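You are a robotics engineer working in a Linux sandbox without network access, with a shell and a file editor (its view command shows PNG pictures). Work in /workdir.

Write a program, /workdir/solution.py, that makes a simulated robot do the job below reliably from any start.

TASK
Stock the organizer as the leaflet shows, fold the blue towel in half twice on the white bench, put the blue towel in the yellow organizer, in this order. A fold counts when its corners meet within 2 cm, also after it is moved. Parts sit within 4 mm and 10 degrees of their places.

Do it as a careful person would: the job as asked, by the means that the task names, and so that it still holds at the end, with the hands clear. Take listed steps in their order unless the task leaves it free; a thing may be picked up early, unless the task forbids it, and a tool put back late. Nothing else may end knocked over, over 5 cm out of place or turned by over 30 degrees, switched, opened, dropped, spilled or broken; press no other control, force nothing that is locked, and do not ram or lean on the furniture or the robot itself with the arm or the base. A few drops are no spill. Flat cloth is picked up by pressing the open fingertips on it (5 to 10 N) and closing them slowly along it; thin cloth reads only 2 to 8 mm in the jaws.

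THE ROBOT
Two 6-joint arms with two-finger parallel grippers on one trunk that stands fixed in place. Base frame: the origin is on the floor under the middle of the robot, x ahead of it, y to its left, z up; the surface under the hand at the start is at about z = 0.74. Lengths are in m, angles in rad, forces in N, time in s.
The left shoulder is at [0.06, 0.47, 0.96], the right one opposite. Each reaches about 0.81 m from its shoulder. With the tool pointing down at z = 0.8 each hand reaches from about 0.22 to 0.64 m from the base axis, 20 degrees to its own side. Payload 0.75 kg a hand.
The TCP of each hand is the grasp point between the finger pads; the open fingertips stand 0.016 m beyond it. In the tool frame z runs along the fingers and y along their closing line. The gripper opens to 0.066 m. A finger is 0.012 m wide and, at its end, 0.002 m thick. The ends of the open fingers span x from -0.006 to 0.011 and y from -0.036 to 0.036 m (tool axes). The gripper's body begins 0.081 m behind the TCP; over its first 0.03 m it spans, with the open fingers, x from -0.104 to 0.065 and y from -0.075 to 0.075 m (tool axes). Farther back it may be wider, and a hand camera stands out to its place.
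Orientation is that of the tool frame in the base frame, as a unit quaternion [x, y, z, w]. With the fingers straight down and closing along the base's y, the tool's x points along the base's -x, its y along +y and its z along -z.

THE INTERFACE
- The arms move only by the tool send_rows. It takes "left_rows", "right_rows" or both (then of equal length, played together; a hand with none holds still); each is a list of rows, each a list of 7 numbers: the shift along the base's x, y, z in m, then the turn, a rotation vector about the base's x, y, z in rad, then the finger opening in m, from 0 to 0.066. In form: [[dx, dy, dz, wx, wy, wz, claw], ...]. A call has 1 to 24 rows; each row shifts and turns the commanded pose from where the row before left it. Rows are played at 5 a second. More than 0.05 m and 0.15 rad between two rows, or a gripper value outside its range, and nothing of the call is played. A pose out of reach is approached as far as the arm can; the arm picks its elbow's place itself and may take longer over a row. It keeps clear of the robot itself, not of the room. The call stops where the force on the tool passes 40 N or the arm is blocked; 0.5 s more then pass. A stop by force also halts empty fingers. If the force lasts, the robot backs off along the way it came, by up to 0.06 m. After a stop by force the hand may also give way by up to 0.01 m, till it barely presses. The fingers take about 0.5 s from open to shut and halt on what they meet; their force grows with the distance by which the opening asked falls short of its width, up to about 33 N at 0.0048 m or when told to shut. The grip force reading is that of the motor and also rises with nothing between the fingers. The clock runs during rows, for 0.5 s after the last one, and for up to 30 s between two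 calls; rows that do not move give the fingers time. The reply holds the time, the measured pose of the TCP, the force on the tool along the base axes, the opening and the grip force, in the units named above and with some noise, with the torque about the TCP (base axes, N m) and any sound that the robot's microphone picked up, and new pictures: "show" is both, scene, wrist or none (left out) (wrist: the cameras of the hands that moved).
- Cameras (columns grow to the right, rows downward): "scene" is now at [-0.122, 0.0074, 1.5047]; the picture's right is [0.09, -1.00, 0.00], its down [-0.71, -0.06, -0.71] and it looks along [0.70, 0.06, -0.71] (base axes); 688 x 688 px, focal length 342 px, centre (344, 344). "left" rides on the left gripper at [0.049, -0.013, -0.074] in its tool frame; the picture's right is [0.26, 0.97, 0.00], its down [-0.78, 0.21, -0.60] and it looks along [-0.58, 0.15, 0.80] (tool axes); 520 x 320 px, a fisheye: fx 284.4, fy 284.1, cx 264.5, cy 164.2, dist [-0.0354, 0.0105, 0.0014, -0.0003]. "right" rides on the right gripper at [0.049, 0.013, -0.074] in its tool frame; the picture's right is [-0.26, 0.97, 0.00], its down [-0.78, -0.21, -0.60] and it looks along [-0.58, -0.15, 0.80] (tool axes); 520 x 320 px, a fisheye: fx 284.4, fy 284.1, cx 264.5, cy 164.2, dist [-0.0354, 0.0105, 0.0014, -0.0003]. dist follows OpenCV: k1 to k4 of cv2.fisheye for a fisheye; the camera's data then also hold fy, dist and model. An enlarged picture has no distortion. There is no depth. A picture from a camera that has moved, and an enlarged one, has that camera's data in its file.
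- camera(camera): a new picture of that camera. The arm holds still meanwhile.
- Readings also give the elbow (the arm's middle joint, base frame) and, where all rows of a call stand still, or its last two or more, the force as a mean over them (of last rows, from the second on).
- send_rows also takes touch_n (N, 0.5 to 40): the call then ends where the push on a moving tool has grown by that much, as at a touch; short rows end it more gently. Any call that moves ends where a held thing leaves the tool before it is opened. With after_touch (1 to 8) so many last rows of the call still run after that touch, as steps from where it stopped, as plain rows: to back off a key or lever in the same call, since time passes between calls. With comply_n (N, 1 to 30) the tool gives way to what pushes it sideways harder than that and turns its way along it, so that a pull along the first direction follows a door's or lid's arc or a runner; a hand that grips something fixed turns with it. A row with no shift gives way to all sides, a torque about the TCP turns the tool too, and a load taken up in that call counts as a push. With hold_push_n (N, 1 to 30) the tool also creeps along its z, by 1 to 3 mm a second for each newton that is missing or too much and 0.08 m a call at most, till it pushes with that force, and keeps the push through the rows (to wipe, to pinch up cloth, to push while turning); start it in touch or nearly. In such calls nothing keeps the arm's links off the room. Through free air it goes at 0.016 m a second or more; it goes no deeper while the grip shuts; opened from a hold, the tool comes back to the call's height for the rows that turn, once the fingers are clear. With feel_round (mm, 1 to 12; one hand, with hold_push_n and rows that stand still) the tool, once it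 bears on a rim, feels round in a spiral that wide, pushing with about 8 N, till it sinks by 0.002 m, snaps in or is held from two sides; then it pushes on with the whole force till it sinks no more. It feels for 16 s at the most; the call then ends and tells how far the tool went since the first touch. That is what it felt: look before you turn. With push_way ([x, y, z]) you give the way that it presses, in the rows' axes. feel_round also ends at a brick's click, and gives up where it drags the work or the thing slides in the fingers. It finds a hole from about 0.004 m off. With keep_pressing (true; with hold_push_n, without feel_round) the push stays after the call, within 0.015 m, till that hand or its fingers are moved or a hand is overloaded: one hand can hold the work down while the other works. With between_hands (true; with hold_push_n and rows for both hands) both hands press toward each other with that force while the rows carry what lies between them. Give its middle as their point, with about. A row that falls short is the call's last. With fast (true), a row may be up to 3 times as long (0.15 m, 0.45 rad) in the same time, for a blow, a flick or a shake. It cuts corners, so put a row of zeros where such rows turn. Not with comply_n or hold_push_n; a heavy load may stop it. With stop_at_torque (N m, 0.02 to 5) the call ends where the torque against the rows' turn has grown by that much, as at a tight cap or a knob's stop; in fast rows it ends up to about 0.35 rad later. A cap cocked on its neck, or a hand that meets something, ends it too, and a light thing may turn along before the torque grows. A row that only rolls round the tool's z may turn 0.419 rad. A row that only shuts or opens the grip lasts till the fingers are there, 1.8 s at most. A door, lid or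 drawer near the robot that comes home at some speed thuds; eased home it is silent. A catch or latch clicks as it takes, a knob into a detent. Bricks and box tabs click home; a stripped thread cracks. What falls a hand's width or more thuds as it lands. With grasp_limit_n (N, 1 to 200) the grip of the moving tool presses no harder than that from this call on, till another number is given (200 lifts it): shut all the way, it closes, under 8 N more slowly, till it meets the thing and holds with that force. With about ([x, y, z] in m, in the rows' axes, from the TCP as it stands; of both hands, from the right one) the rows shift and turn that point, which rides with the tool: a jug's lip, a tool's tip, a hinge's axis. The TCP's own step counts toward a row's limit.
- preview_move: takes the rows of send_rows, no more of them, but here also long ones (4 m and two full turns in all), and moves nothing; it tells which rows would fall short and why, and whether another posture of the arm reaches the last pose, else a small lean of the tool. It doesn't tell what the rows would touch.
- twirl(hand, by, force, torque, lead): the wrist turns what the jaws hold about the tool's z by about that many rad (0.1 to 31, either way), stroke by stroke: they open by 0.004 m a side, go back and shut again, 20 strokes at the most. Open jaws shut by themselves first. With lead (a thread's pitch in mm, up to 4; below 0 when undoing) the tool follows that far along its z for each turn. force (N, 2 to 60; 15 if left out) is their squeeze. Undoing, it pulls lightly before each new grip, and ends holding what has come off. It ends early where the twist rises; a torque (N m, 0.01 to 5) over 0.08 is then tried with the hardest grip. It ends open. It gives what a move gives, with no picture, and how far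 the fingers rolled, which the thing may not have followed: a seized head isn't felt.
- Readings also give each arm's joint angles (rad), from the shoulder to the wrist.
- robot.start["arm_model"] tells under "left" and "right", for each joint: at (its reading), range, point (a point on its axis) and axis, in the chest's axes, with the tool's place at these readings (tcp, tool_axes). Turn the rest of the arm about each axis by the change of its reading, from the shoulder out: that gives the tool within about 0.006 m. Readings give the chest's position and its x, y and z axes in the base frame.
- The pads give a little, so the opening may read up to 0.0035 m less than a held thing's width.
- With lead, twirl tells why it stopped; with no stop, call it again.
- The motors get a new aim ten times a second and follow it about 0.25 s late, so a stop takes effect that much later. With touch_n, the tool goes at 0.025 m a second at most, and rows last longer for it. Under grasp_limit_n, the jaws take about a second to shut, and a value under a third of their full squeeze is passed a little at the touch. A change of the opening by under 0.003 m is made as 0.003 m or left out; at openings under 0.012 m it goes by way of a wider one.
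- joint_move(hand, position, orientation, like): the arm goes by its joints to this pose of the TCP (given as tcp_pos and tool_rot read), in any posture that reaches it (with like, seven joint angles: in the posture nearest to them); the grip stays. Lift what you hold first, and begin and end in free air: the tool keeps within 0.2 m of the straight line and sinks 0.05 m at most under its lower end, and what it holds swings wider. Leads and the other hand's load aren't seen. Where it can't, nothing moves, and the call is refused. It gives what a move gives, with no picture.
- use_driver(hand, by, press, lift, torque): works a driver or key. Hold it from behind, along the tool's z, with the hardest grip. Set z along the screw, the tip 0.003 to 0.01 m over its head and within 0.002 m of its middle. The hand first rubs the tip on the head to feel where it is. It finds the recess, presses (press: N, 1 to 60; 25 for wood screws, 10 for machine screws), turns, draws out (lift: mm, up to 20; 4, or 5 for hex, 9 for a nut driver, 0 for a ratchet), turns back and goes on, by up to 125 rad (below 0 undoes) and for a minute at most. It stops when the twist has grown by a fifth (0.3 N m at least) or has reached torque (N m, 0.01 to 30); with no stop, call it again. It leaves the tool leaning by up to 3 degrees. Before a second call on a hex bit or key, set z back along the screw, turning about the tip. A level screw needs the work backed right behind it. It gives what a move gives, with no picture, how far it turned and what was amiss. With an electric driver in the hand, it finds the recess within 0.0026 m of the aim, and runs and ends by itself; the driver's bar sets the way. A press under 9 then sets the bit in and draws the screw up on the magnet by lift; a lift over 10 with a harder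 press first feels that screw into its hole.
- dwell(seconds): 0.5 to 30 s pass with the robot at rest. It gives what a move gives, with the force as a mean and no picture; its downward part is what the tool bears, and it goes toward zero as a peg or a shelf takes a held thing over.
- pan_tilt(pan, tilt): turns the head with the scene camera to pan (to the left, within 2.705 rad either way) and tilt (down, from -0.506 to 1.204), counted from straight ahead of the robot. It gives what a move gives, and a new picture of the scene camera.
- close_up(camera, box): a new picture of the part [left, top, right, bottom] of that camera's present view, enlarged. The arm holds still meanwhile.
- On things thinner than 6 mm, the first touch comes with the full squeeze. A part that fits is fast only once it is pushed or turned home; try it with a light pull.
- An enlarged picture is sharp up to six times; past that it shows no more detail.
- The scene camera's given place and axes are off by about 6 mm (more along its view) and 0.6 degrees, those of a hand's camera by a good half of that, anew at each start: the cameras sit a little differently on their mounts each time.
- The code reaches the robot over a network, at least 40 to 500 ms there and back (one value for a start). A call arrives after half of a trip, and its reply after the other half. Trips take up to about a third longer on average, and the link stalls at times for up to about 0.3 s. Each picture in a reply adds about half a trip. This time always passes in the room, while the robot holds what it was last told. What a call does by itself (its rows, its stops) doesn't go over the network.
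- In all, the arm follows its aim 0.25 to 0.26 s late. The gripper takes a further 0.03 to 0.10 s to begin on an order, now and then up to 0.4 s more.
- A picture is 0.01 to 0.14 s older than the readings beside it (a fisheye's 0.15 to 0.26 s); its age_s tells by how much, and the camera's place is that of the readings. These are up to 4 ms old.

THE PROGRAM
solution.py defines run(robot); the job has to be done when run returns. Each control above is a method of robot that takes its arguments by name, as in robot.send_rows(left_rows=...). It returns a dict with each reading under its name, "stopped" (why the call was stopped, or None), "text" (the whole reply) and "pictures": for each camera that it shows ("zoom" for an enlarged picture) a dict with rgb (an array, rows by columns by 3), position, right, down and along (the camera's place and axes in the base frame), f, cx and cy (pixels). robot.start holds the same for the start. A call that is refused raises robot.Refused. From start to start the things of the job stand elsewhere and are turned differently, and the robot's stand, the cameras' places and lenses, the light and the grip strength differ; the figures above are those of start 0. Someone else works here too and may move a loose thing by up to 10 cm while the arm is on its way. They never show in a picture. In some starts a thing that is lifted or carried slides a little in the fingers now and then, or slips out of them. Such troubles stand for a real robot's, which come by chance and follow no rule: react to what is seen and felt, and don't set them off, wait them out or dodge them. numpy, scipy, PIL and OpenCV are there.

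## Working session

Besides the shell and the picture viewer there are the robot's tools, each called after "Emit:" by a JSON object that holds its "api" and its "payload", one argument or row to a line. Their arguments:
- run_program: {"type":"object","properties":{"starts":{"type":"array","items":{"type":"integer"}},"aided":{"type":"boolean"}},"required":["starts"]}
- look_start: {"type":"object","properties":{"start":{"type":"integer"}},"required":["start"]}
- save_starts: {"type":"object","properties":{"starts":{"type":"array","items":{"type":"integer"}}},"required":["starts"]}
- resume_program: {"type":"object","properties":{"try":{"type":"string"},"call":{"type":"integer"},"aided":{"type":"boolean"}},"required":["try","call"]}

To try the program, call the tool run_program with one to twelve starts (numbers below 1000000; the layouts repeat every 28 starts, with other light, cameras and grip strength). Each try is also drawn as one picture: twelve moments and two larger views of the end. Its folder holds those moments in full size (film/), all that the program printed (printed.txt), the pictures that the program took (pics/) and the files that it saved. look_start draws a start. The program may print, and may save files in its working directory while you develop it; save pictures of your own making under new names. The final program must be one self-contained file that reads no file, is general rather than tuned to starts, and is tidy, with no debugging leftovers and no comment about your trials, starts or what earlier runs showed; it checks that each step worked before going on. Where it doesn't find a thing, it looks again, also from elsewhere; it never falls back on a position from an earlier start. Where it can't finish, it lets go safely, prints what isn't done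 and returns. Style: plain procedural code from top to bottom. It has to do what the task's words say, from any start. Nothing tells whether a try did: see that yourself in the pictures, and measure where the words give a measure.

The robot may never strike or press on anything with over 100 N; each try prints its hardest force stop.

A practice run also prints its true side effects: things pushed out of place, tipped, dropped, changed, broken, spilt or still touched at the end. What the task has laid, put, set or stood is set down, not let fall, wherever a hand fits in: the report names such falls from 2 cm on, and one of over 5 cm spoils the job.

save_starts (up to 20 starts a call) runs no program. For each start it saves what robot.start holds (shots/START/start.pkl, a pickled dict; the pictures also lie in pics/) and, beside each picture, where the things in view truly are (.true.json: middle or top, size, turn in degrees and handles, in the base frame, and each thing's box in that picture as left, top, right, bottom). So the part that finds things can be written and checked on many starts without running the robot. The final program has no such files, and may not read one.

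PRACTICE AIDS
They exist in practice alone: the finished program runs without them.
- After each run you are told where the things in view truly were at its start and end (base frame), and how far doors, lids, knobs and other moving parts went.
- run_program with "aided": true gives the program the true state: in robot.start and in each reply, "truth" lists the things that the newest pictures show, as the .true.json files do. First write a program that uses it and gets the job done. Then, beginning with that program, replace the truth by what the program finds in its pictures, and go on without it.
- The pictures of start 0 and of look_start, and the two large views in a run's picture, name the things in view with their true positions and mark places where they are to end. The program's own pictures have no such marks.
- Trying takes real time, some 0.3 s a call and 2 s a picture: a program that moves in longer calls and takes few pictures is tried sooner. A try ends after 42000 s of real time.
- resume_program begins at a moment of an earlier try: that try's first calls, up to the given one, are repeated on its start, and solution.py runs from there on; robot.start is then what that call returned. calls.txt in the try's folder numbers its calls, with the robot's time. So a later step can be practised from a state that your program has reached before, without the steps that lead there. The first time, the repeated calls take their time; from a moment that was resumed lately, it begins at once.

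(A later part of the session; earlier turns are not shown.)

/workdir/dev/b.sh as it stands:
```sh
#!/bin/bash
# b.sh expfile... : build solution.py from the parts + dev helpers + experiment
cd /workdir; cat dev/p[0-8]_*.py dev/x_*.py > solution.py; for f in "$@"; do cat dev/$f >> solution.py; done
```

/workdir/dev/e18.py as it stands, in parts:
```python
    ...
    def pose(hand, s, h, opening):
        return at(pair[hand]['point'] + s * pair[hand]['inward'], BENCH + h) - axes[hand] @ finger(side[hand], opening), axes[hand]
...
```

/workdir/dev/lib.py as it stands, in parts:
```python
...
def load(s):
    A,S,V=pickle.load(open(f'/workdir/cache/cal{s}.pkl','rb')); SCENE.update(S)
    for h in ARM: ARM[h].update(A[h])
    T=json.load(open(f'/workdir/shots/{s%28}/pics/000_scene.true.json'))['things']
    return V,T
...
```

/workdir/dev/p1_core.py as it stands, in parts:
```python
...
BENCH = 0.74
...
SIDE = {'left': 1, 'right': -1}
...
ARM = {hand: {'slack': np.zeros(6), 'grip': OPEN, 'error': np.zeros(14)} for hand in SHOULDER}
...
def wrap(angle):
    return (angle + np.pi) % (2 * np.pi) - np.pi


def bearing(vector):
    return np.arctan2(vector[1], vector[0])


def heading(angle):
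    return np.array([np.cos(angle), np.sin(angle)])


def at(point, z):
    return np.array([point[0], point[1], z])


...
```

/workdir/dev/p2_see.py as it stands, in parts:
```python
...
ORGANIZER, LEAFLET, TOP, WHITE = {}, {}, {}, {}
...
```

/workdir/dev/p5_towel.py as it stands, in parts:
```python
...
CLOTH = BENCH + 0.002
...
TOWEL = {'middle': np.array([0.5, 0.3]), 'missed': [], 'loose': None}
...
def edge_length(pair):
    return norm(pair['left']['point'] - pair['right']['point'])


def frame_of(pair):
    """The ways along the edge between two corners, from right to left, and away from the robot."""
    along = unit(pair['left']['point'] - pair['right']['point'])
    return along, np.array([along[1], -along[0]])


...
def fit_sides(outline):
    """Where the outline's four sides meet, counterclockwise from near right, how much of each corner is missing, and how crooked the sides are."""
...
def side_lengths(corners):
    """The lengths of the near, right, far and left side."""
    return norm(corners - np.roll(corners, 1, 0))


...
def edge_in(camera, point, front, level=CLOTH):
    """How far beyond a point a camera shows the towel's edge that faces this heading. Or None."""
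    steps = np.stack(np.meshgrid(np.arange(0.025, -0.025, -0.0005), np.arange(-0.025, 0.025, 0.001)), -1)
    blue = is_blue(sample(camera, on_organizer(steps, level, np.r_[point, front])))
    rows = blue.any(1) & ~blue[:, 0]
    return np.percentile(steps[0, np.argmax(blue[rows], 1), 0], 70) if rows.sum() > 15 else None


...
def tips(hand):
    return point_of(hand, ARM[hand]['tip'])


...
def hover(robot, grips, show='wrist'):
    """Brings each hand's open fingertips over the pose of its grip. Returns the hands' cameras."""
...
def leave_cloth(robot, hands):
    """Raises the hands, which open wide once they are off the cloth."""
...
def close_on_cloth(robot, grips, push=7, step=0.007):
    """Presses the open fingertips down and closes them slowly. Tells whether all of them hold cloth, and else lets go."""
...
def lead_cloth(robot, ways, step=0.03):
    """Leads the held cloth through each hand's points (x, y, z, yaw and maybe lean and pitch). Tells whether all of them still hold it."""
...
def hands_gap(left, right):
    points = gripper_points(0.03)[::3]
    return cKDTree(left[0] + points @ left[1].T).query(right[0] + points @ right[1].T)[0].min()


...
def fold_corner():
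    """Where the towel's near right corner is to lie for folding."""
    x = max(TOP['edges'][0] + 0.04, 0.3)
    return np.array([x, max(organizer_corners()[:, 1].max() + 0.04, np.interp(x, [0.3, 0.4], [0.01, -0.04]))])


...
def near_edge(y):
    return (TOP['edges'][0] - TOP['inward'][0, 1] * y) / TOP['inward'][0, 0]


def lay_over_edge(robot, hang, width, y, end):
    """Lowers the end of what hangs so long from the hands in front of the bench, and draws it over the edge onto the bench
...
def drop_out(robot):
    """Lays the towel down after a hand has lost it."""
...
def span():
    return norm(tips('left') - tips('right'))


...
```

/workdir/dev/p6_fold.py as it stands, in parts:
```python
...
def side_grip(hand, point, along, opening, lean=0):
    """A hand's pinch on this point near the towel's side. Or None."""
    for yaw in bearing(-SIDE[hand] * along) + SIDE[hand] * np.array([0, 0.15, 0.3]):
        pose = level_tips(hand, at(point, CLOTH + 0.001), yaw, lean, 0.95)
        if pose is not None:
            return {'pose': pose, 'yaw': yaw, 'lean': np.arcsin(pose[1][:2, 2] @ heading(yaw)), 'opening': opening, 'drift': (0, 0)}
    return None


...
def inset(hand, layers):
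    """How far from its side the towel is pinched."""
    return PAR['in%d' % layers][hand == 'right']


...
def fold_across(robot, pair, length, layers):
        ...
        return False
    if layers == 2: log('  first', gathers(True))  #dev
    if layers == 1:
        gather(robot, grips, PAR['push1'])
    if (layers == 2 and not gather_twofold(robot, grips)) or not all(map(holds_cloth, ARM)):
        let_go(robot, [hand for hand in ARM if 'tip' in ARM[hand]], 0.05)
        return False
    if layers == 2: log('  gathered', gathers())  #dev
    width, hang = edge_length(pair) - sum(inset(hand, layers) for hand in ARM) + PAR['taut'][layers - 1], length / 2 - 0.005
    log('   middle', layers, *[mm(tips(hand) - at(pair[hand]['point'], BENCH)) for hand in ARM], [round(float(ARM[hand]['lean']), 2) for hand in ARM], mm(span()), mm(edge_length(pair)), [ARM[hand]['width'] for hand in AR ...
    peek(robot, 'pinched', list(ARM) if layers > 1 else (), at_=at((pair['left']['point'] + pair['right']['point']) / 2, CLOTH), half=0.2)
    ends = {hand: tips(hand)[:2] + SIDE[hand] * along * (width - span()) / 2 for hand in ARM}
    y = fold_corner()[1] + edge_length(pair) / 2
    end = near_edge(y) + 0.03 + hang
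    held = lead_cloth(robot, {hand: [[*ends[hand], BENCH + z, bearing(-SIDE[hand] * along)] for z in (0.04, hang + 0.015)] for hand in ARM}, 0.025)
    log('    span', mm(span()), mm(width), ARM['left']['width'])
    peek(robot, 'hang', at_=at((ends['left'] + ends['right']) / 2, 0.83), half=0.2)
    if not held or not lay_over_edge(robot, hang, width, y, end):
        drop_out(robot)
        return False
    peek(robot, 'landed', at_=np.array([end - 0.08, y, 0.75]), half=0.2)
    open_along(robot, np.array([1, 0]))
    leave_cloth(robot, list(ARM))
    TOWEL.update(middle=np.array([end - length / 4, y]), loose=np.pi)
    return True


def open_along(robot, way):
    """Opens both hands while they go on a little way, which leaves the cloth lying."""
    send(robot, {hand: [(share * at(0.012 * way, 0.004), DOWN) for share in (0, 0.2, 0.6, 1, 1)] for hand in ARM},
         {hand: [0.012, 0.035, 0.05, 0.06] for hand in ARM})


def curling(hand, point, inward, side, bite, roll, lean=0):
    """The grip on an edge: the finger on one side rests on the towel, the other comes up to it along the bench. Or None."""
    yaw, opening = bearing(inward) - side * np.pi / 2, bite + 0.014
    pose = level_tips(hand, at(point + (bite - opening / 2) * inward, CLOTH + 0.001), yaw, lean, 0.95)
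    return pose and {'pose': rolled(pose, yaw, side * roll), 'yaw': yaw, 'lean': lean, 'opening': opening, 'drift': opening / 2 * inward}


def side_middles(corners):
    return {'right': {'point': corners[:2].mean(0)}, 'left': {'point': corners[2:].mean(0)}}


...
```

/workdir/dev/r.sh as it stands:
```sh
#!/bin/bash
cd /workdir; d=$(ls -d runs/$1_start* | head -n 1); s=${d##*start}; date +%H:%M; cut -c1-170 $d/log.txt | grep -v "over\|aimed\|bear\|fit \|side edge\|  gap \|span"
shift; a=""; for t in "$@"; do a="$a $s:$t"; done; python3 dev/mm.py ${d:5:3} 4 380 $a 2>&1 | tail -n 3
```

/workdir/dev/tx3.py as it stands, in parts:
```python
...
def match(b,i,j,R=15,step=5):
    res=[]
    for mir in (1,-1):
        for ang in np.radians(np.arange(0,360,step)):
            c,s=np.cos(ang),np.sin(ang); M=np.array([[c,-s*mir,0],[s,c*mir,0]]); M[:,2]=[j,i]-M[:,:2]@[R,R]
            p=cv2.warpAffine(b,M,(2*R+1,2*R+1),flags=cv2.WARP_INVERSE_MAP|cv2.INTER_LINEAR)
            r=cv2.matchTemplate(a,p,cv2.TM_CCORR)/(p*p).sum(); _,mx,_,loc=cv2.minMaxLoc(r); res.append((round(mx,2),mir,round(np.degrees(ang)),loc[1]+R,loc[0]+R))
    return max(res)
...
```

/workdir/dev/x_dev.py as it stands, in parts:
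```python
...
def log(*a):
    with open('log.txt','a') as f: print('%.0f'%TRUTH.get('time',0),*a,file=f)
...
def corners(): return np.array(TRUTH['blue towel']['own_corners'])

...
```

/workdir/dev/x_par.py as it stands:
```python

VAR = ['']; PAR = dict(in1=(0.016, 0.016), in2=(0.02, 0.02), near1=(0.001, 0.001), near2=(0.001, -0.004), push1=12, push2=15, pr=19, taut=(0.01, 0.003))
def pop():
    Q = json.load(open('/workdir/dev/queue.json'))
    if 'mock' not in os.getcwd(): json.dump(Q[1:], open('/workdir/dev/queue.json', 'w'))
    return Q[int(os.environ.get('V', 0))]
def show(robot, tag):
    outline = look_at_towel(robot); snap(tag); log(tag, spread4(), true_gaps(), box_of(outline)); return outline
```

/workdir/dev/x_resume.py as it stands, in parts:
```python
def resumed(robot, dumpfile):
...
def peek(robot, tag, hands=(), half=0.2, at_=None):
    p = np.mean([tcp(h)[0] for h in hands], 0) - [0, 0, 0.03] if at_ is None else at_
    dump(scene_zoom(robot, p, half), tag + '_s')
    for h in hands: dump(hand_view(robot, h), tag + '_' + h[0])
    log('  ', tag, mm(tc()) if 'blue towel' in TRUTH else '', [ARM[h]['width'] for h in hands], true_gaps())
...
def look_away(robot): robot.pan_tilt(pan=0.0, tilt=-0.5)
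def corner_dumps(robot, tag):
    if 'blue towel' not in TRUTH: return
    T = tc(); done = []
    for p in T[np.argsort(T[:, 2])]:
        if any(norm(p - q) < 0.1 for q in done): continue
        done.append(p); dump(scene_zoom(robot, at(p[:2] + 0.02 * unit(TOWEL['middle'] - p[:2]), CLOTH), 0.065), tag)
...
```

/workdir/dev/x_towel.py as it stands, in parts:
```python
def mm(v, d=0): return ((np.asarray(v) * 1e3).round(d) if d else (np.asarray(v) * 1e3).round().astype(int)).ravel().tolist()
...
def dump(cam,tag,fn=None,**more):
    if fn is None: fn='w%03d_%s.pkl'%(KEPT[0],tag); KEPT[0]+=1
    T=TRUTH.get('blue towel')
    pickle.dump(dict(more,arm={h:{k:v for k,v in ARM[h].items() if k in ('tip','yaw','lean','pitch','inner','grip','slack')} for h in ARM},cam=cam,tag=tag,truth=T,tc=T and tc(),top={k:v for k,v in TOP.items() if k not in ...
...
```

View /workdir/view/a.png

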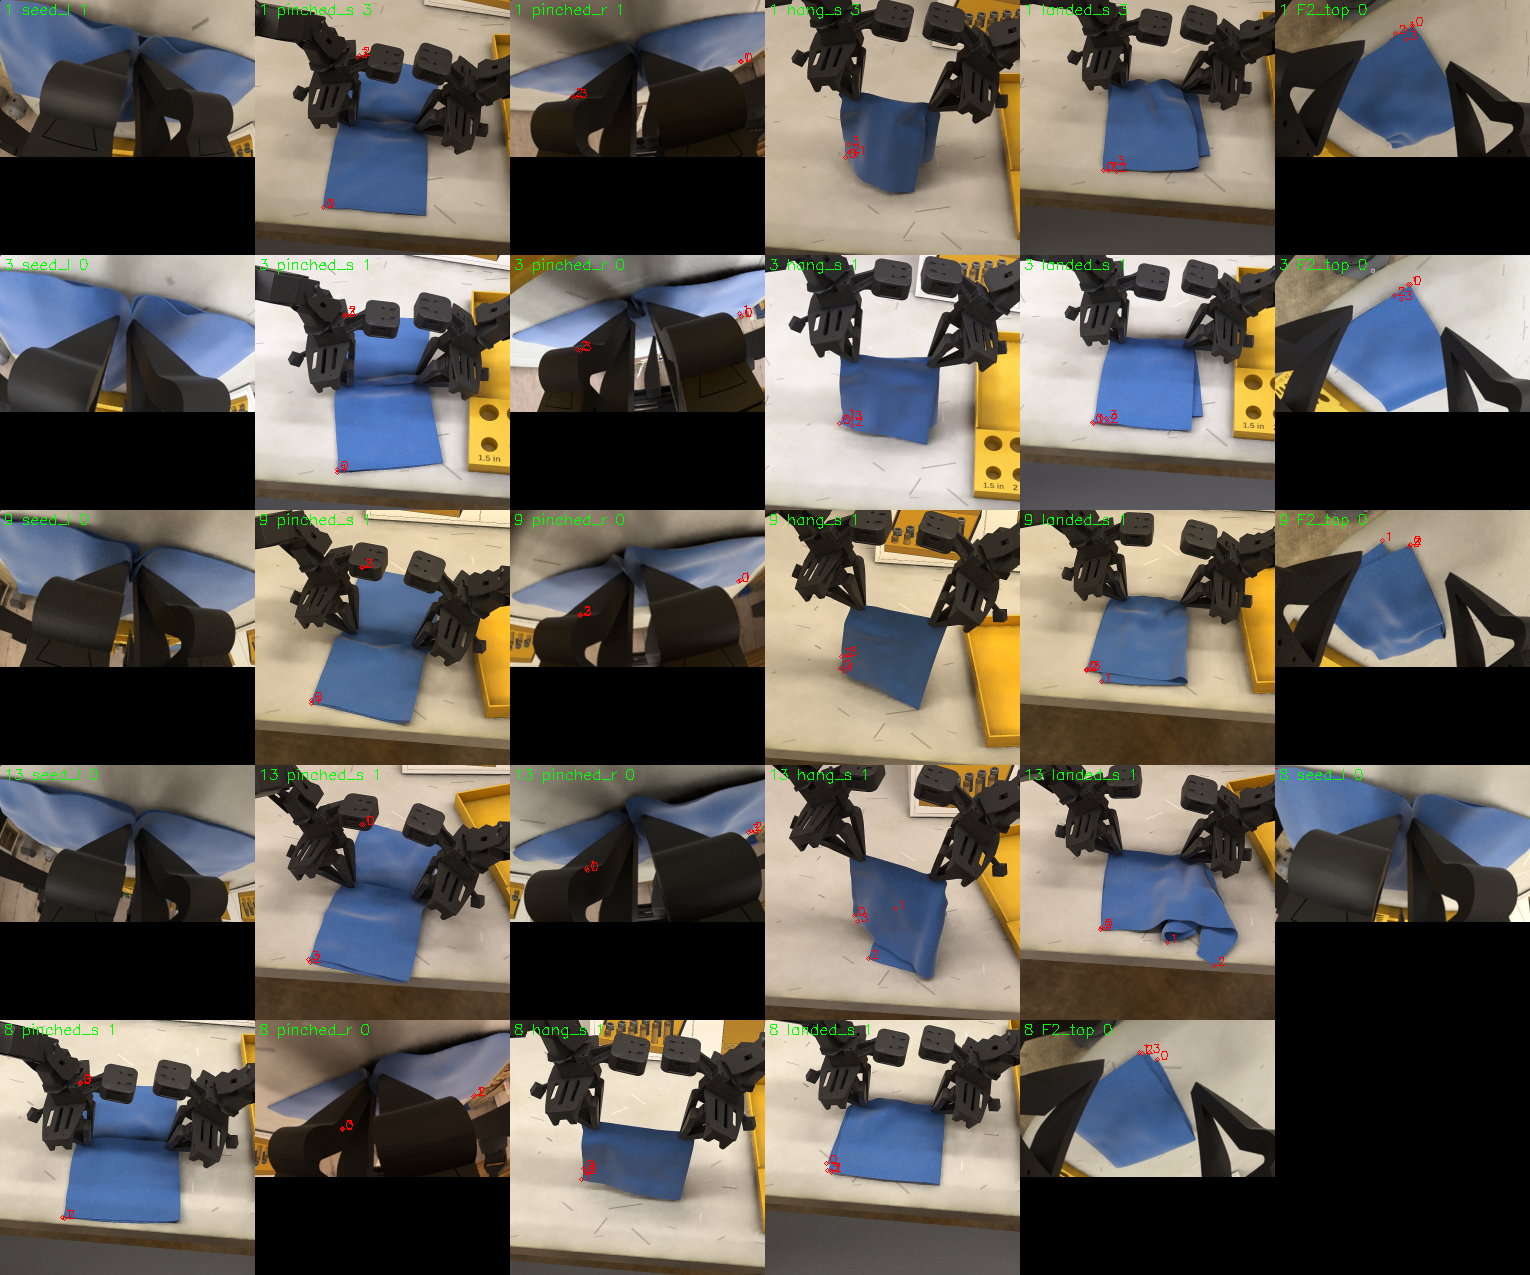

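```bash
cd /workdir; ls runs/108_start8/ | tr '\n' ' ' | cut -c1-900; sed -n 1,30p dev/mm.py; python3 - <<'E'
import pickle,glob,cv2,numpy as np
rows=[]
for s in (0,8,21):
    row=[]
    for tag in ('F2c','F2_top','F2_low0','F2_low1'):
        fs=sorted(glob.glob('/workdir/runs/108_start%d/*%s*.pkl'%(s,tag)))
        if not fs: row.append(np.zeros((380,380,3),np.uint8)); continue
        im=pickle.load(open(fs[0],'rb'))['cam']['rgb'][...,::-1]
        if tag!='F2c': im=im[0:200,164:364]
        row.append(cv2.resize(im,(380,380),interpolation=cv2.INTER_CUBIC))
    rows.append(np.hstack(row))
cv2.imwrite('/workdir/view/a.png',np.vstack(rows))
E
```

```text
calls.txt film film.png log.txt pics printed.txt solution.py top00.pkl top00.png top01.pkl top01.png top02.pkl top02.png top03.pkl top03.png top04.pkl top04.png top05.pkl top05.png top06.pkl top06.png top07.pkl top07.png top08.pkl top08.png top09.pkl top09.png top10.pkl top10.png top11.pkl top11.png top12.pkl top12.png w000_gap_s.pkl w001_laid_s.pkl w002_side_l.pkl w003_side_r.pkl w004_pinched_s.pkl w005_hang_s.pkl w006_gap_s.pkl w007_landed_s.pkl w008_F1c.pkl w009_F1c.pkl w010_side_l.pkl w011_side_r.pkl w012_seed_s.pkl w013_seed_l.pkl w014_seed_r.pkl w015_pinched_s.pkl w016_pinched_l.pkl w017_pinched_r.pkl w018_hang_s.pkl w019_gap_s.pkl w020_landed_s.pkl w021_F2c.pkl w022_F2_top.pkl w023_T1_s.pkl w024_T1_r.pkl w025_T3_s.pkl w026_T3_r.pkl w027_Tc.pkl w028_T_top.pkl w029_gap_s.pkl w030_laid_s.pkl 
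import os
# mm.py RUN cols size pattern... : montage of raw dumps, e.g. 0:hang_s 4:half:1
import sys,glob,pickle,cv2,numpy as np
sys.path.insert(0,'/workdir/dev')
exec(open('/workdir/dev/p1_core.py').read())
run,cols,size=sys.argv[1],int(sys.argv[2]),int(sys.argv[3]); ims=[]
for spec in sys.argv[4:]:
    s,tag,*k=spec.split(':'); F=sorted(glob.glob(f'/workdir/runs/{run}_start{s}/w*_{tag}.pkl')) if not tag.isdigit() else [f'/workdir/runs/{run}_start{s}/top{int(tag):02d}.pkl']
    for i,f in enumerate(F):
        if k and str(i) not in k[0].split(','): continue
        D=pickle.load(open(f,'rb')); c=D['cam']; im=c['rgb'][...,::-1].copy(); sc=size/max(im.shape[:2])
        im=cv2.resize(im,None,fx=sc,fy=sc,interpolation=cv2.INTER_AREA)
        if D.get('tc') is not None:
            for j,p in enumerate(D['tc']):
                u=tuple(int(v) for v in project(c,p)*sc); cv2.circle(im,u,2,(0,0,255),1); cv2.putText(im,str(j),(u[0]+3,u[1]),0,0.4,(0,0,255),1)
        cv2.putText(im,f'{s} {tag} {i}',(3,14),0,0.5,(0,255,0),1); ims.append(im)
H=max(i.shape[0] for i in ims); ims=[cv2.copyMakeBorder(i,0,H-i.shape[0],0,size-i.shape[1],0) for i in ims]
ims+=[ims[0]*0]*(-len(ims)%cols)
cv2.imwrite('/workdir/view/a.png',np.vstack([np.hstack(ims[i:i+cols]) for i in range(0,len(ims),cols)]))
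```

View /workdir/view/a.png

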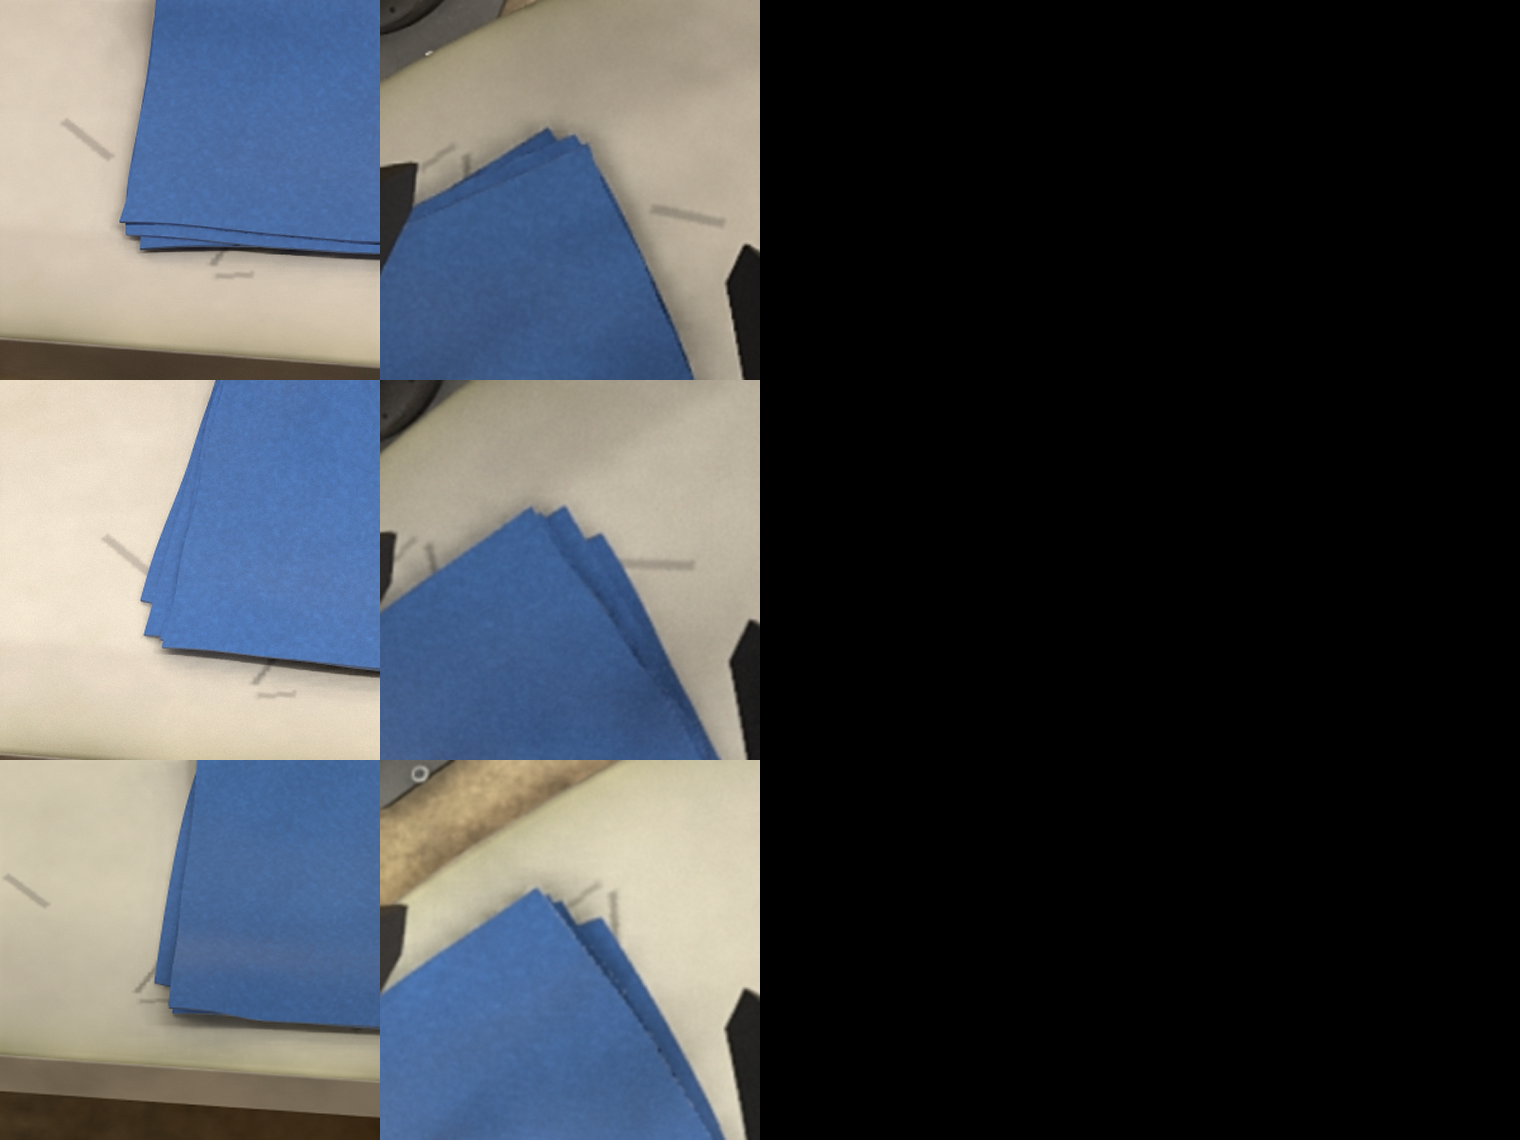

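```bash
cd /workdir; python3 - <<'E'
import re,numpy as np
for s in (0,2,8,9,21):
    print('==',s); rows=[]
    for l in open('runs/108_start%d/log.txt'%s):
        m=re.match(r'\s*(\d+)\s+(?:TOP \d+ )?(landed|F2|staged|T1|T3|T) (?:[\d.]+ )?\[([-\d, ]+)\]',l)
        if m: rows.append((m[1],m[2],np.array(eval(m[3])).reshape(4,3)))
        if 'crease' in l or 'closed' in l and rows and rows[-1][1]=='staged': print('      ',l.strip()[:100])
    k=[i for i,r in enumerate(rows) if r[1]=='F2'][0]; order=np.argsort(rows[k][2][:,2],kind='stable')
    for t,tag,T in rows[k-1:k+6]:
        print(t,tag,T[order[0]],*[(int(j),(T[j]-T[order[0]]).tolist()) for j in order[1:]])
E
python3 dev/mm.py 108 5 305 8:T1_s 8:T1_r 8:T3_s 8:Tc 8:T_top 2:T1_s 2:T1_r 2:T3_s 2:F2c:0 2:Tc 0:T1_s 0:T1_r 0:T3_s 0:Tc 0:T_top
```

```text
== 0
       276    crease -0.0013500000000000235
       282     closed ('right', 0.0032, 'c0[52,137,-11]')
235 landed [302 172 741] (3, [-8, 1, 2]) (2, [-3, 6, 2]) (1, [1, 9, 4])
243 F2 [297 170 741] (3, [-9, 0, 1]) (2, [-4, 6, 2]) (1, [0, 9, 4])
271 staged [601  90 741] (3, [0, 9, 2]) (2, [6, 4, 2]) (1, [9, 0, 5])
284 T1 [600  98 741] (3, [0, 8, 2]) (2, [5, 4, 2]) (1, [8, -1, 4])
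289 T3 [ 591 -149  745] (3, [-4, 8, 1]) (2, [0, 6, 2]) (1, [4, 5, 4])
298 T [ 591 -149  745] (3, [-5, 11, 1]) (2, [-1, 9, 2]) (1, [2, 10, 4])
== 2
       404    crease -0.0015000000000000221
       410     closed ('right', 0.0035, 'c1[83,97,-11]')
364 landed [332 200 741] (2, [-39, -14, 0]) (3, [-41, -21, 1]) (0, [-42, -15, 2])
372 F2 [331 201 741] (2, [-39, -15, 0]) (3, [-41, -22, 1]) (0, [-43, -18, 2])
399 staged [620  69 741] (2, [-20, 36, 0]) (3, [-27, 37, 1]) (0, [-23, 39, 1])
411 T1 [621  78 741] (2, [-19, 33, 0]) (3, [-27, 35, 1]) (0, [-23, 34, 2])
417 T3 [ 586 -158  745] (2, [-10, 8, 1]) (3, [-18, 9, 2]) (0, [-14, 11, 2])
425 T [ 586 -158  745] (2, [-11, 9, 1]) (3, [-19, 10, 2]) (0, [-15, 15, 2])
== 8
       332    crease -0.001850000000000024
       338     closed ('right', 0.0062, 'c0[71,122,-2]')
278 landed [311 194 741] (3, [-13, -4, 0]) (2, [-15, -10, 2]) (1, [-18, -11, 3])
286 F2 [310 193 741] (3, [-13, -3, 0]) (2, [-16, -10, 2]) (1, [-19, -11, 3])
327 staged [597  91 741] (3, [-5, 13, 0]) (2, [-12, 15, 2]) (1, [-13, 17, 3])
339 T1 [593  99 741] (3, [-5, 12, 0]) (2, [-12, 14, 2]) (1, [-12, 14, 4])
345 T3 [ 598 -156  745] (3, [-3, 5, 0]) (2, [-10, 7, 3]) (1, [-10, 8, 5])
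353 T [ 598 -156  745] (3, [-3, 5, 0]) (2, [-10, 7, 3]) (1, [-10, 8, 5])
== 9
       300    crease -0.005000000000000025
       307     closed ('right', 0.0046, 'c3[23,149,-4]')
258 landed [392 127 741] (1, [-21, -21, 2]) (2, [-2, 4, 2]) (0, [-1, 4, 3])
267 F2 [391 128 741] (1, [-22, -21, 2]) (2, [-2, 3, 2]) (0, [-2, 3, 3])
295 staged [538  97 741] (1, [-26, 14, 3]) (2, [3, 3, 2]) (0, [0, 4, 2])
308 T1 [530 104 741] (1, [-28, 12, 4]) (2, [3, 3, 2]) (0, [-1, 5, 2])
314 T3 [ 560 -118  745] (1, [-27, 13, 4]) (2, [2, 1, 2]) (0, [-8, 11, 2])
322 T [ 560 -118  745] (1, [-27, 13, 4]) (2, [2, 1, 2]) (0, [-8, 10, 2])
== 21
       372    crease -0.009000000000000029
       378     closed ('right', 0.0045, 'c0[13,138,-4]')
336 landed [402 142 741] (2, [-15, -11, 0]) (3, [-13, -9, 0]) (1, [-14, -8, 12])
344 F2 [392 143 741] (2, [-14, -9, 0]) (3, [-11, -7, 0]) (1, [-20, -9, 12])
368 staged [575  80 741] (2, [-15, 8, 0]) (3, [-11, 6, 0]) (1, [-18, 13, 11])
380 T1 [570  83 741] (2, [-15, 6, 0]) (3, [-11, 4, 0]) (1, [-17, 9, 12])
385 T3 [ 702 -155  745] (2, [-10, 5, 2]) (3, [-4, 1, 1]) (1, [-9, 6, 11])
392 T [ 702 -154  745] (2, [-10, 4, 1]) (3, [-4, 0, 1]) (1, [-10, 6, 11])
```

View /workdir/view/a.png

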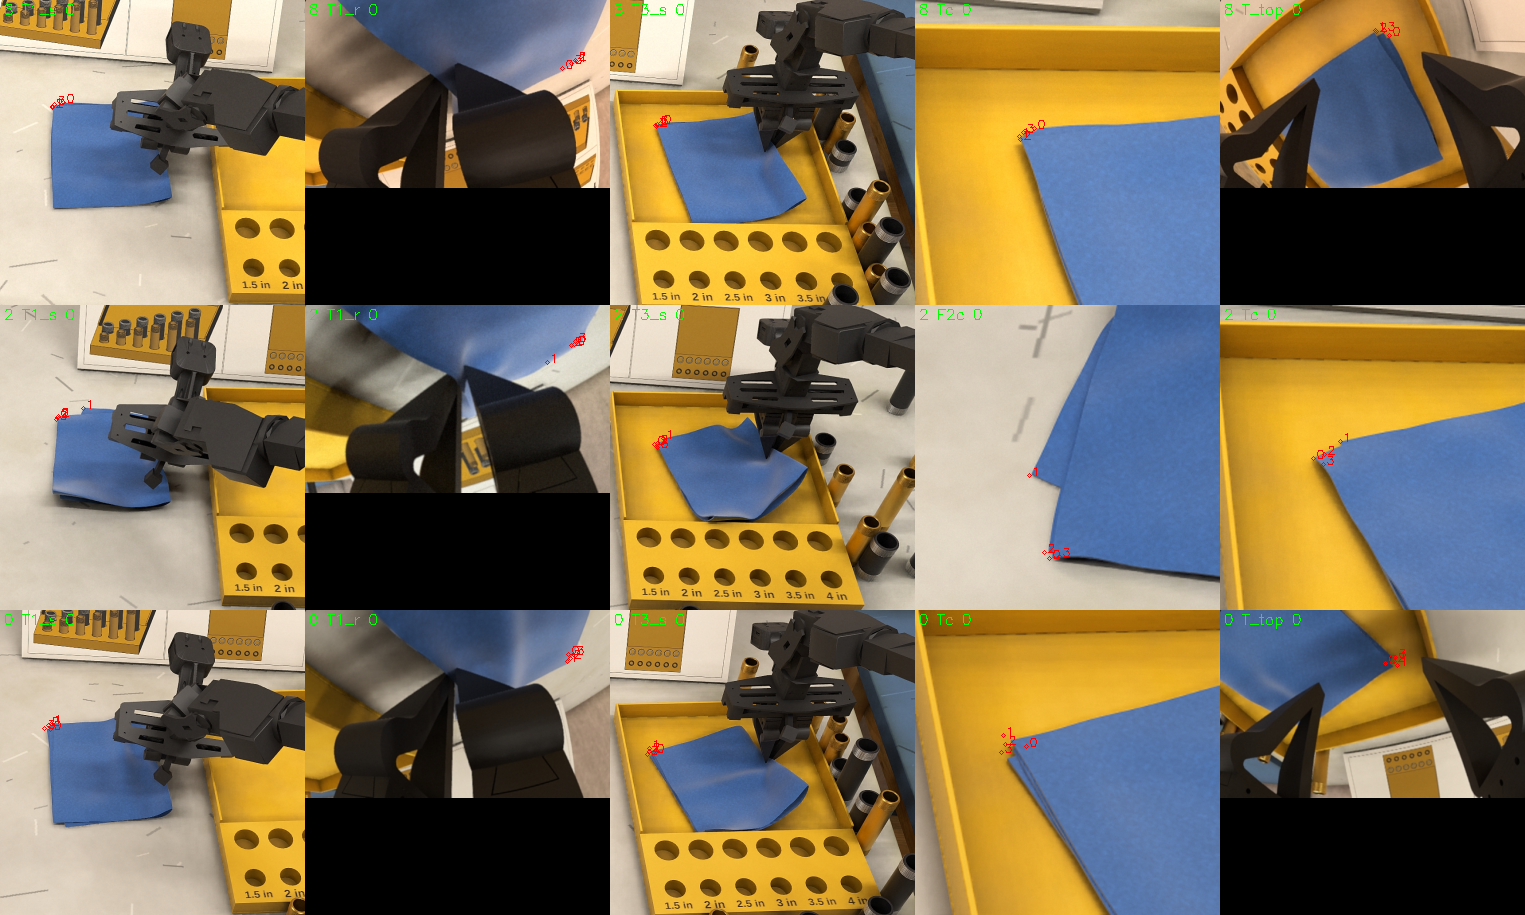

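```bash
cd /workdir/dev; python3 - <<'E'
s=open('p6_fold.py').read()
a=s.index("    width, hang = edge_length(pair) - sum("); b=s.index("def open_along")
s=s[:a]+'''    log('   middle', layers, *[mm(tips(hand) - at(pair[hand]['point'], BENCH)) for hand in ARM], [round(float(ARM[hand]['lean']), 2) for hand in ARM], mm(span()), mm(edge_length(pair)), [ARM[hand]['width'] for hand in ARM])
    peek(robot, 'pinched', list(ARM) if layers > 1 else (), at_=at((pair['left']['point'] + pair['right']['point']) / 2, CLOTH), half=0.2)
    lay_by_crease(robot, pair, edge_length(pair) - sum(inset(hand, layers) for hand in ARM) + PAR['taut'][layers - 1], length / 2 - 0.005)
    return True


def lay_by_crease(robot, pair, width, hang):
    """Lifts the towel, which the hands hold so wide apart on the crease between two points, and lays it down with its ends toward the robot."""
    along, y = frame_of(pair)[0], fold_corner()[1] + edge_length(pair) / 2
    ends, end = {hand: tips(hand)[:2] + SIDE[hand] * along * (width - span()) / 2 for hand in ARM}, near_edge(y) + 0.03 + hang
    held = lead_cloth(robot, {hand: [[*ends[hand], BENCH + z, bearing(-SIDE[hand] * along)] for z in (0.04, hang + 0.015)] for hand in ARM}, 0.025)
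    log('    span', mm(span()), mm(width), ARM['left']['width'])
    peek(robot, 'hang', at_=at((ends['left'] + ends['right']) / 2, 0.83), half=0.2)
    if not held or not lay_over_edge(robot, hang, width, y, end):
        return drop_out(robot)
    peek(robot, 'landed', at_=np.array([end - 0.08, y, 0.75]), half=0.2)
    open_along(robot, np.array([1, 0]))
    leave_cloth(robot, list(ARM))
    TOWEL.update(middle=np.array([end - hang / 2, y]), loose=np.pi)


'''+s[b:]
s=s.replace('''def side_middles(corners):''','''def crease_grips(pair):
    """Both hands' grips on the very edge of the crease that runs between two points and faces ahead. Or None."""
    along, ahead = frame_of(pair)
    for leans in ((0.25, 0.6), (0.25, 0.72), (0.35, 0.72)):
        grips = {hand: curling(hand, pair[hand]['point'] - SIDE[hand] * PAR['in3'] * along, -ahead, -SIDE[hand], 0.02, 0.2, lean)
                 for hand, lean in zip(('left', 'right'), leans)}
        if all(grips.values()) and hands_gap(grips['left']['pose'], grips['right']['pose']) > 0.02:
            return grips
    return None


def lay_again(robot, corners):
    """Takes the folded towel by its last crease and lays it down anew, which draws the slack out of its layers. Tells whether it did."""
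    pair = {'right': {'point': corners[1]}, 'left': {'point': corners[2]}}
    (along, ahead), grips = frame_of(pair), crease_grips(pair)
    for hand, camera in hover(robot, grips).items() if grips else ():
        beyond = edge_in(camera, pair[hand]['point'] - SIDE[hand] * 0.03 * along, bearing(ahead), CLOTH + 0.005)
        pair[hand]['point'] = pair[hand]['point'] + (beyond or 0) * ahead
        dump(camera, 'crease_' + hand[0]); log('   crease', hand, beyond and mm(beyond))
    grips = grips and crease_grips(pair)
    if not grips or not close_on_cloth(robot, grips, 8, 0.006):
        return False
    peek(robot, 'nipped', list(ARM))
    lay_by_crease(robot, pair, span() + 0.002, side_lengths(corners)[1] - 0.01)
    return True


def side_middles(corners):''')
s=s.replace("yaw, opening = bearing(inward) - side * np.pi / 2, bite + 0.014","yaw, opening = wrap(bearing(inward) - side * np.pi / 2), bite + 0.014")
s=s.replace("'yaw': yaw, 'lean': lean, 'opening': opening, 'drift': opening / 2 * inward}","'yaw': yaw, 'lean': np.arcsin(pose[1][:2, 2] @ heading(yaw)), 'opening': opening,\n                     'drift': opening / 2 * inward}")
open('p6_fold.py','w').write(s)
E
sed -i "s/pr=19,/pr=19, in3=0.016,/" x_par.py
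cat > e51.py <<'E'
def run(robot):
    v = VAR[0] = pop(); PAR.update(eval('dict(%s)' % v)); resumed(robot, PAR['src']); log('VARIANT', v)
    for k in range(PAR.get('n', 2)):
        outline = show(robot, 'F2'); corner_dumps(robot, 'F2c'); corners = fit_sides(outline)[0]
        if not lay_again(robot, corners): log('no grip')
    show(robot, 'F2'); corner_dumps(robot, 'F2c'); look_away(robot)
E
grep -n "TOP . F2" ../runs/108_start{2,8,21}/log.txt | cut -c1-80; grep -n " 37[0-3]\.[0-9] s" ../runs/108_start2/calls.txt;  grep -n " 28[4-7]\.[0-9] s" ../runs/108_start8/calls.txt
```

```text
../runs/108_start2/log.txt:128:372 TOP 8 F2 0.27 [288, 183, 743, 331, 201, 741, 
../runs/108_start8/log.txt:97:286 TOP 5 F2 0.27 [310, 193, 741, 291, 182, 744, 2
../runs/108_start21/log.txt:118:344 TOP 7 F2 0.27 [392, 143, 741, 372, 134, 753,
200:200 372.2 s send_rows
201:201 372.4 s close_up
202:202 372.9 s close_up
143:143 285.7 s send_rows
144:144 285.9 s close_up
145:145 286.4 s close_up
```

```bash
cd /workdir/dev; echo '["src=\"108_start8/top05.pkl\""]' > queue.json; ./b.sh e51.py
```

```text
(no output)
```

Emit:
{"api": "resume_program", "payload": {
  "try": "108_start8",
  "call": 144,
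  "aided": true
}}

```text
start 8: the program ran to its end; ended at 360 s after 50 calls; force stops 2, the hardest at 40 N; side effects: none; picture: runs/109_start8/film.png
truly, at the start (base frame, m): yellow organizer middle [0.463, 0.069, 0.755], turned -90.0 degrees; brass pipe nipple middle [0.351, -0.344, 0.759], turned -5.0 degrees; brass pipe nipple middle [0.392, -0.268, 0.765], turned 15.0 degrees; brass pipe nipple middle [0.575, -0.324, 0.772], turned -14.0 degrees; brass pipe nipple middle [0.585, -0.185, 0.778], turned -59.0 degrees; brass pipe nipple middle [0.66, -0.266, 0.784], turned -92.0 degrees; brass pipe nipple middle [0.402, -0.135, 0.791], turned -70.0 degrees; black pipe nipple middle [0.542, -0.383, 0.759], turned -26.0 degrees; black pipe nipple middle [0.44, -0.207, 0.765], turned 59.0 degrees; black pipe nipple middle [0.319, -0.215, 0.772], turned -148.0 degrees; black pipe nipple middle [0.31, -0.29, 0.778], turned -125.0 degrees; black pipe nipple middle [0.387, -0.215, 0.784], turned 111.0 degrees; black pipe nipple middle [0.578, -0.233, 0.791], turned -139.0 degrees; blue towel middle [0.55, 0.379, 0.755], its own corners [[0.518, 0.353, 0.741], [0.513, 0.286, 0.771], [0.61, 0.261, 0.741], [0.599, 0.508, 0.741]], 34% lying open; white bench top [0.595, 0.215, 0.74], turned -90.0 degrees; yellow organizer top [0.518, 0.069, 0.744], turned -90.0 degrees
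truly, at the end (base frame, m): yellow organizer middle [0.474, -0.232, 0.755], turned -86.0 degrees; brass pipe nipple middle [0.358, -0.379, 0.759], turned 7.0 degrees; brass pipe nipple middle [0.406, -0.376, 0.765], turned 30.0 degrees; brass pipe nipple middle [0.569, -0.381, 0.772], turned -38.0 degrees; brass pipe nipple middle [0.66, -0.266, 0.784], turned -92.0 degrees; brass pipe nipple middle [0.426, -0.374, 0.791], turned -74.0 degrees; black pipe nipple middle [0.542, -0.383, 0.759], turned -26.0 degrees; black pipe nipple middle [0.452, -0.375, 0.765], turned 56.0 degrees; black pipe nipple middle [0.334, -0.384, 0.772], turned -142.0 degrees; black pipe nipple middle [0.3, -0.318, 0.778], turned -147.0 degrees; black pipe nipple middle [0.382, -0.38, 0.784], turned 98.0 degrees; black pipe nipple middle [0.586, -0.365, 0.791], turned 179.0 degrees; blue towel middle [0.356, 0.076, 0.746], its own corners [[0.304, 0.174, 0.741], [0.303, 0.176, 0.743], [0.24, 0.061, 0.744], [0.238, 0.064, 0.741]], 31% lying open; hose cap middle [0.31, -0.68, 0.748], turned -90.0 degrees; hose cap middle [0.4, -0.675, 0.748], turned -90.0 degrees; hose cap middle [0.275, -0.75, 0.748], turned -90.0 degrees
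```

```bash
cd /workdir; dev/r.sh 109 nipped_s nipped_l nipped_r hang_s landed_s F2c
```

```text
00:14
287 VARIANT src="108_start8/top05.pkl"
287 TOP 0 F2 0.27 [310, 193, 741, 291, 182, 744, 294, 183, 743, 297, 190, 741]
287 F2 MAX 22 1-0[-19,-11,3] 2-0[-16,-10,2] 3-0[-13,-3,0] 1-2[-3,-1,1] 1-3[-6,-8,3] 2-3[-3,-7,2] (array([0.3677, 0.1014]), 0.17681756615638733, 0.15710768103599548, np.fl
295    crease left [-13]
295    crease right [-10]
298     down ([1, 0, 0], [-1, 0, 6]) ([2, 1, 1], [6, -3, -5])
301     rubbed ([427, 156, 741], 0.0026) ([431, 35, 742], 0.0065)
302     closed ('left', 0.0023, 'c0[-117,29,-2]') ('right', 0.0062, 'c1[-127,146,4]')
304    nipped [302, 188, 741, 292, 179, 746, 287, 177, 743, 289, 184, 741] [0.0023, 0.0062] 1-0[-10,-9,5] 2-0[-15,-11,2] 3-0[-13,-4,0] 1-2[5,2,3] 1-3[3,-5,5] 2-3[-2,-7,2]
306    hang [425, 186, 769, 392, 184, 774, 397, 130, 741, 402, 135, 741] [] 1-0[-33,-2,5] 0-2[28,56,28] 1-2[-5,54,33] 3-2[5,5,0] 0-3[23,51,28] 1-3[-10,49,33]
314    landed [295, 169, 741, 293, 170, 743, 259, 83, 741, 306, 103, 741] [] 1-0[-2,1,2] 3-0[11,-66,0] 3-2[47,20,0] 1-3[-13,67,2]
322 TOP 1 F2 0.27 [295, 167, 741, 291, 167, 742, 258, 81, 741, 306, 101, 741]
322 F2 MAX 93 1-0[-4,0,1] 3-0[11,-66,0] 3-2[48,20,0] 1-3[-15,66,1] (array([0.3546, 0.0878]), 0.1909746527671814, 0.1696690171957016, np.float64(0.061131922394008976))
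330    crease left [-10]
330    crease right [-10]
332     down ([-1, 0, 0], [1, 4, 1]) ([2, 1, 0], [16, -4, 7])
335     rubbed ([427, 176, 740], 0.0081) ([432, 28, 742], 0.0042)
336     closed ('left', 0.0031, 'c0[-125,-12,-6]') ('right', 0.0039, 'c3[-114,71,-1]')
338    nipped [292, 166, 741, 289, 163, 742, 258, 76, 741, 307, 96, 741] [0.0018, 0.0039] 1-0[-3,-3,1] 3-2[49,20,0] 1-3[-18,67,1]
340    hang [413, 168, 775, 409, 168, 776, 386, 43, 741, 412, 56, 741] [] 1-0[-4,0,1] 3-2[26,13,0]
349    landed [308, 171, 741, 308, 173, 743, 249, 56, 743, 248, 58, 741] [] 1-0[0,2,2] 2-3[1,-2,2]
357 TOP 2 F2 0.31 [309, 174, 741, 308, 176, 743, 245, 61, 744, 243, 64, 741]
357 F2 MAX 131 1-0[-1,2,2] 2-3[2,-3,3] (array([0.3531, 0.0763]), 0.21820546686649323, 0.20066675543785095, np.float64(0.022379999056156976))
```

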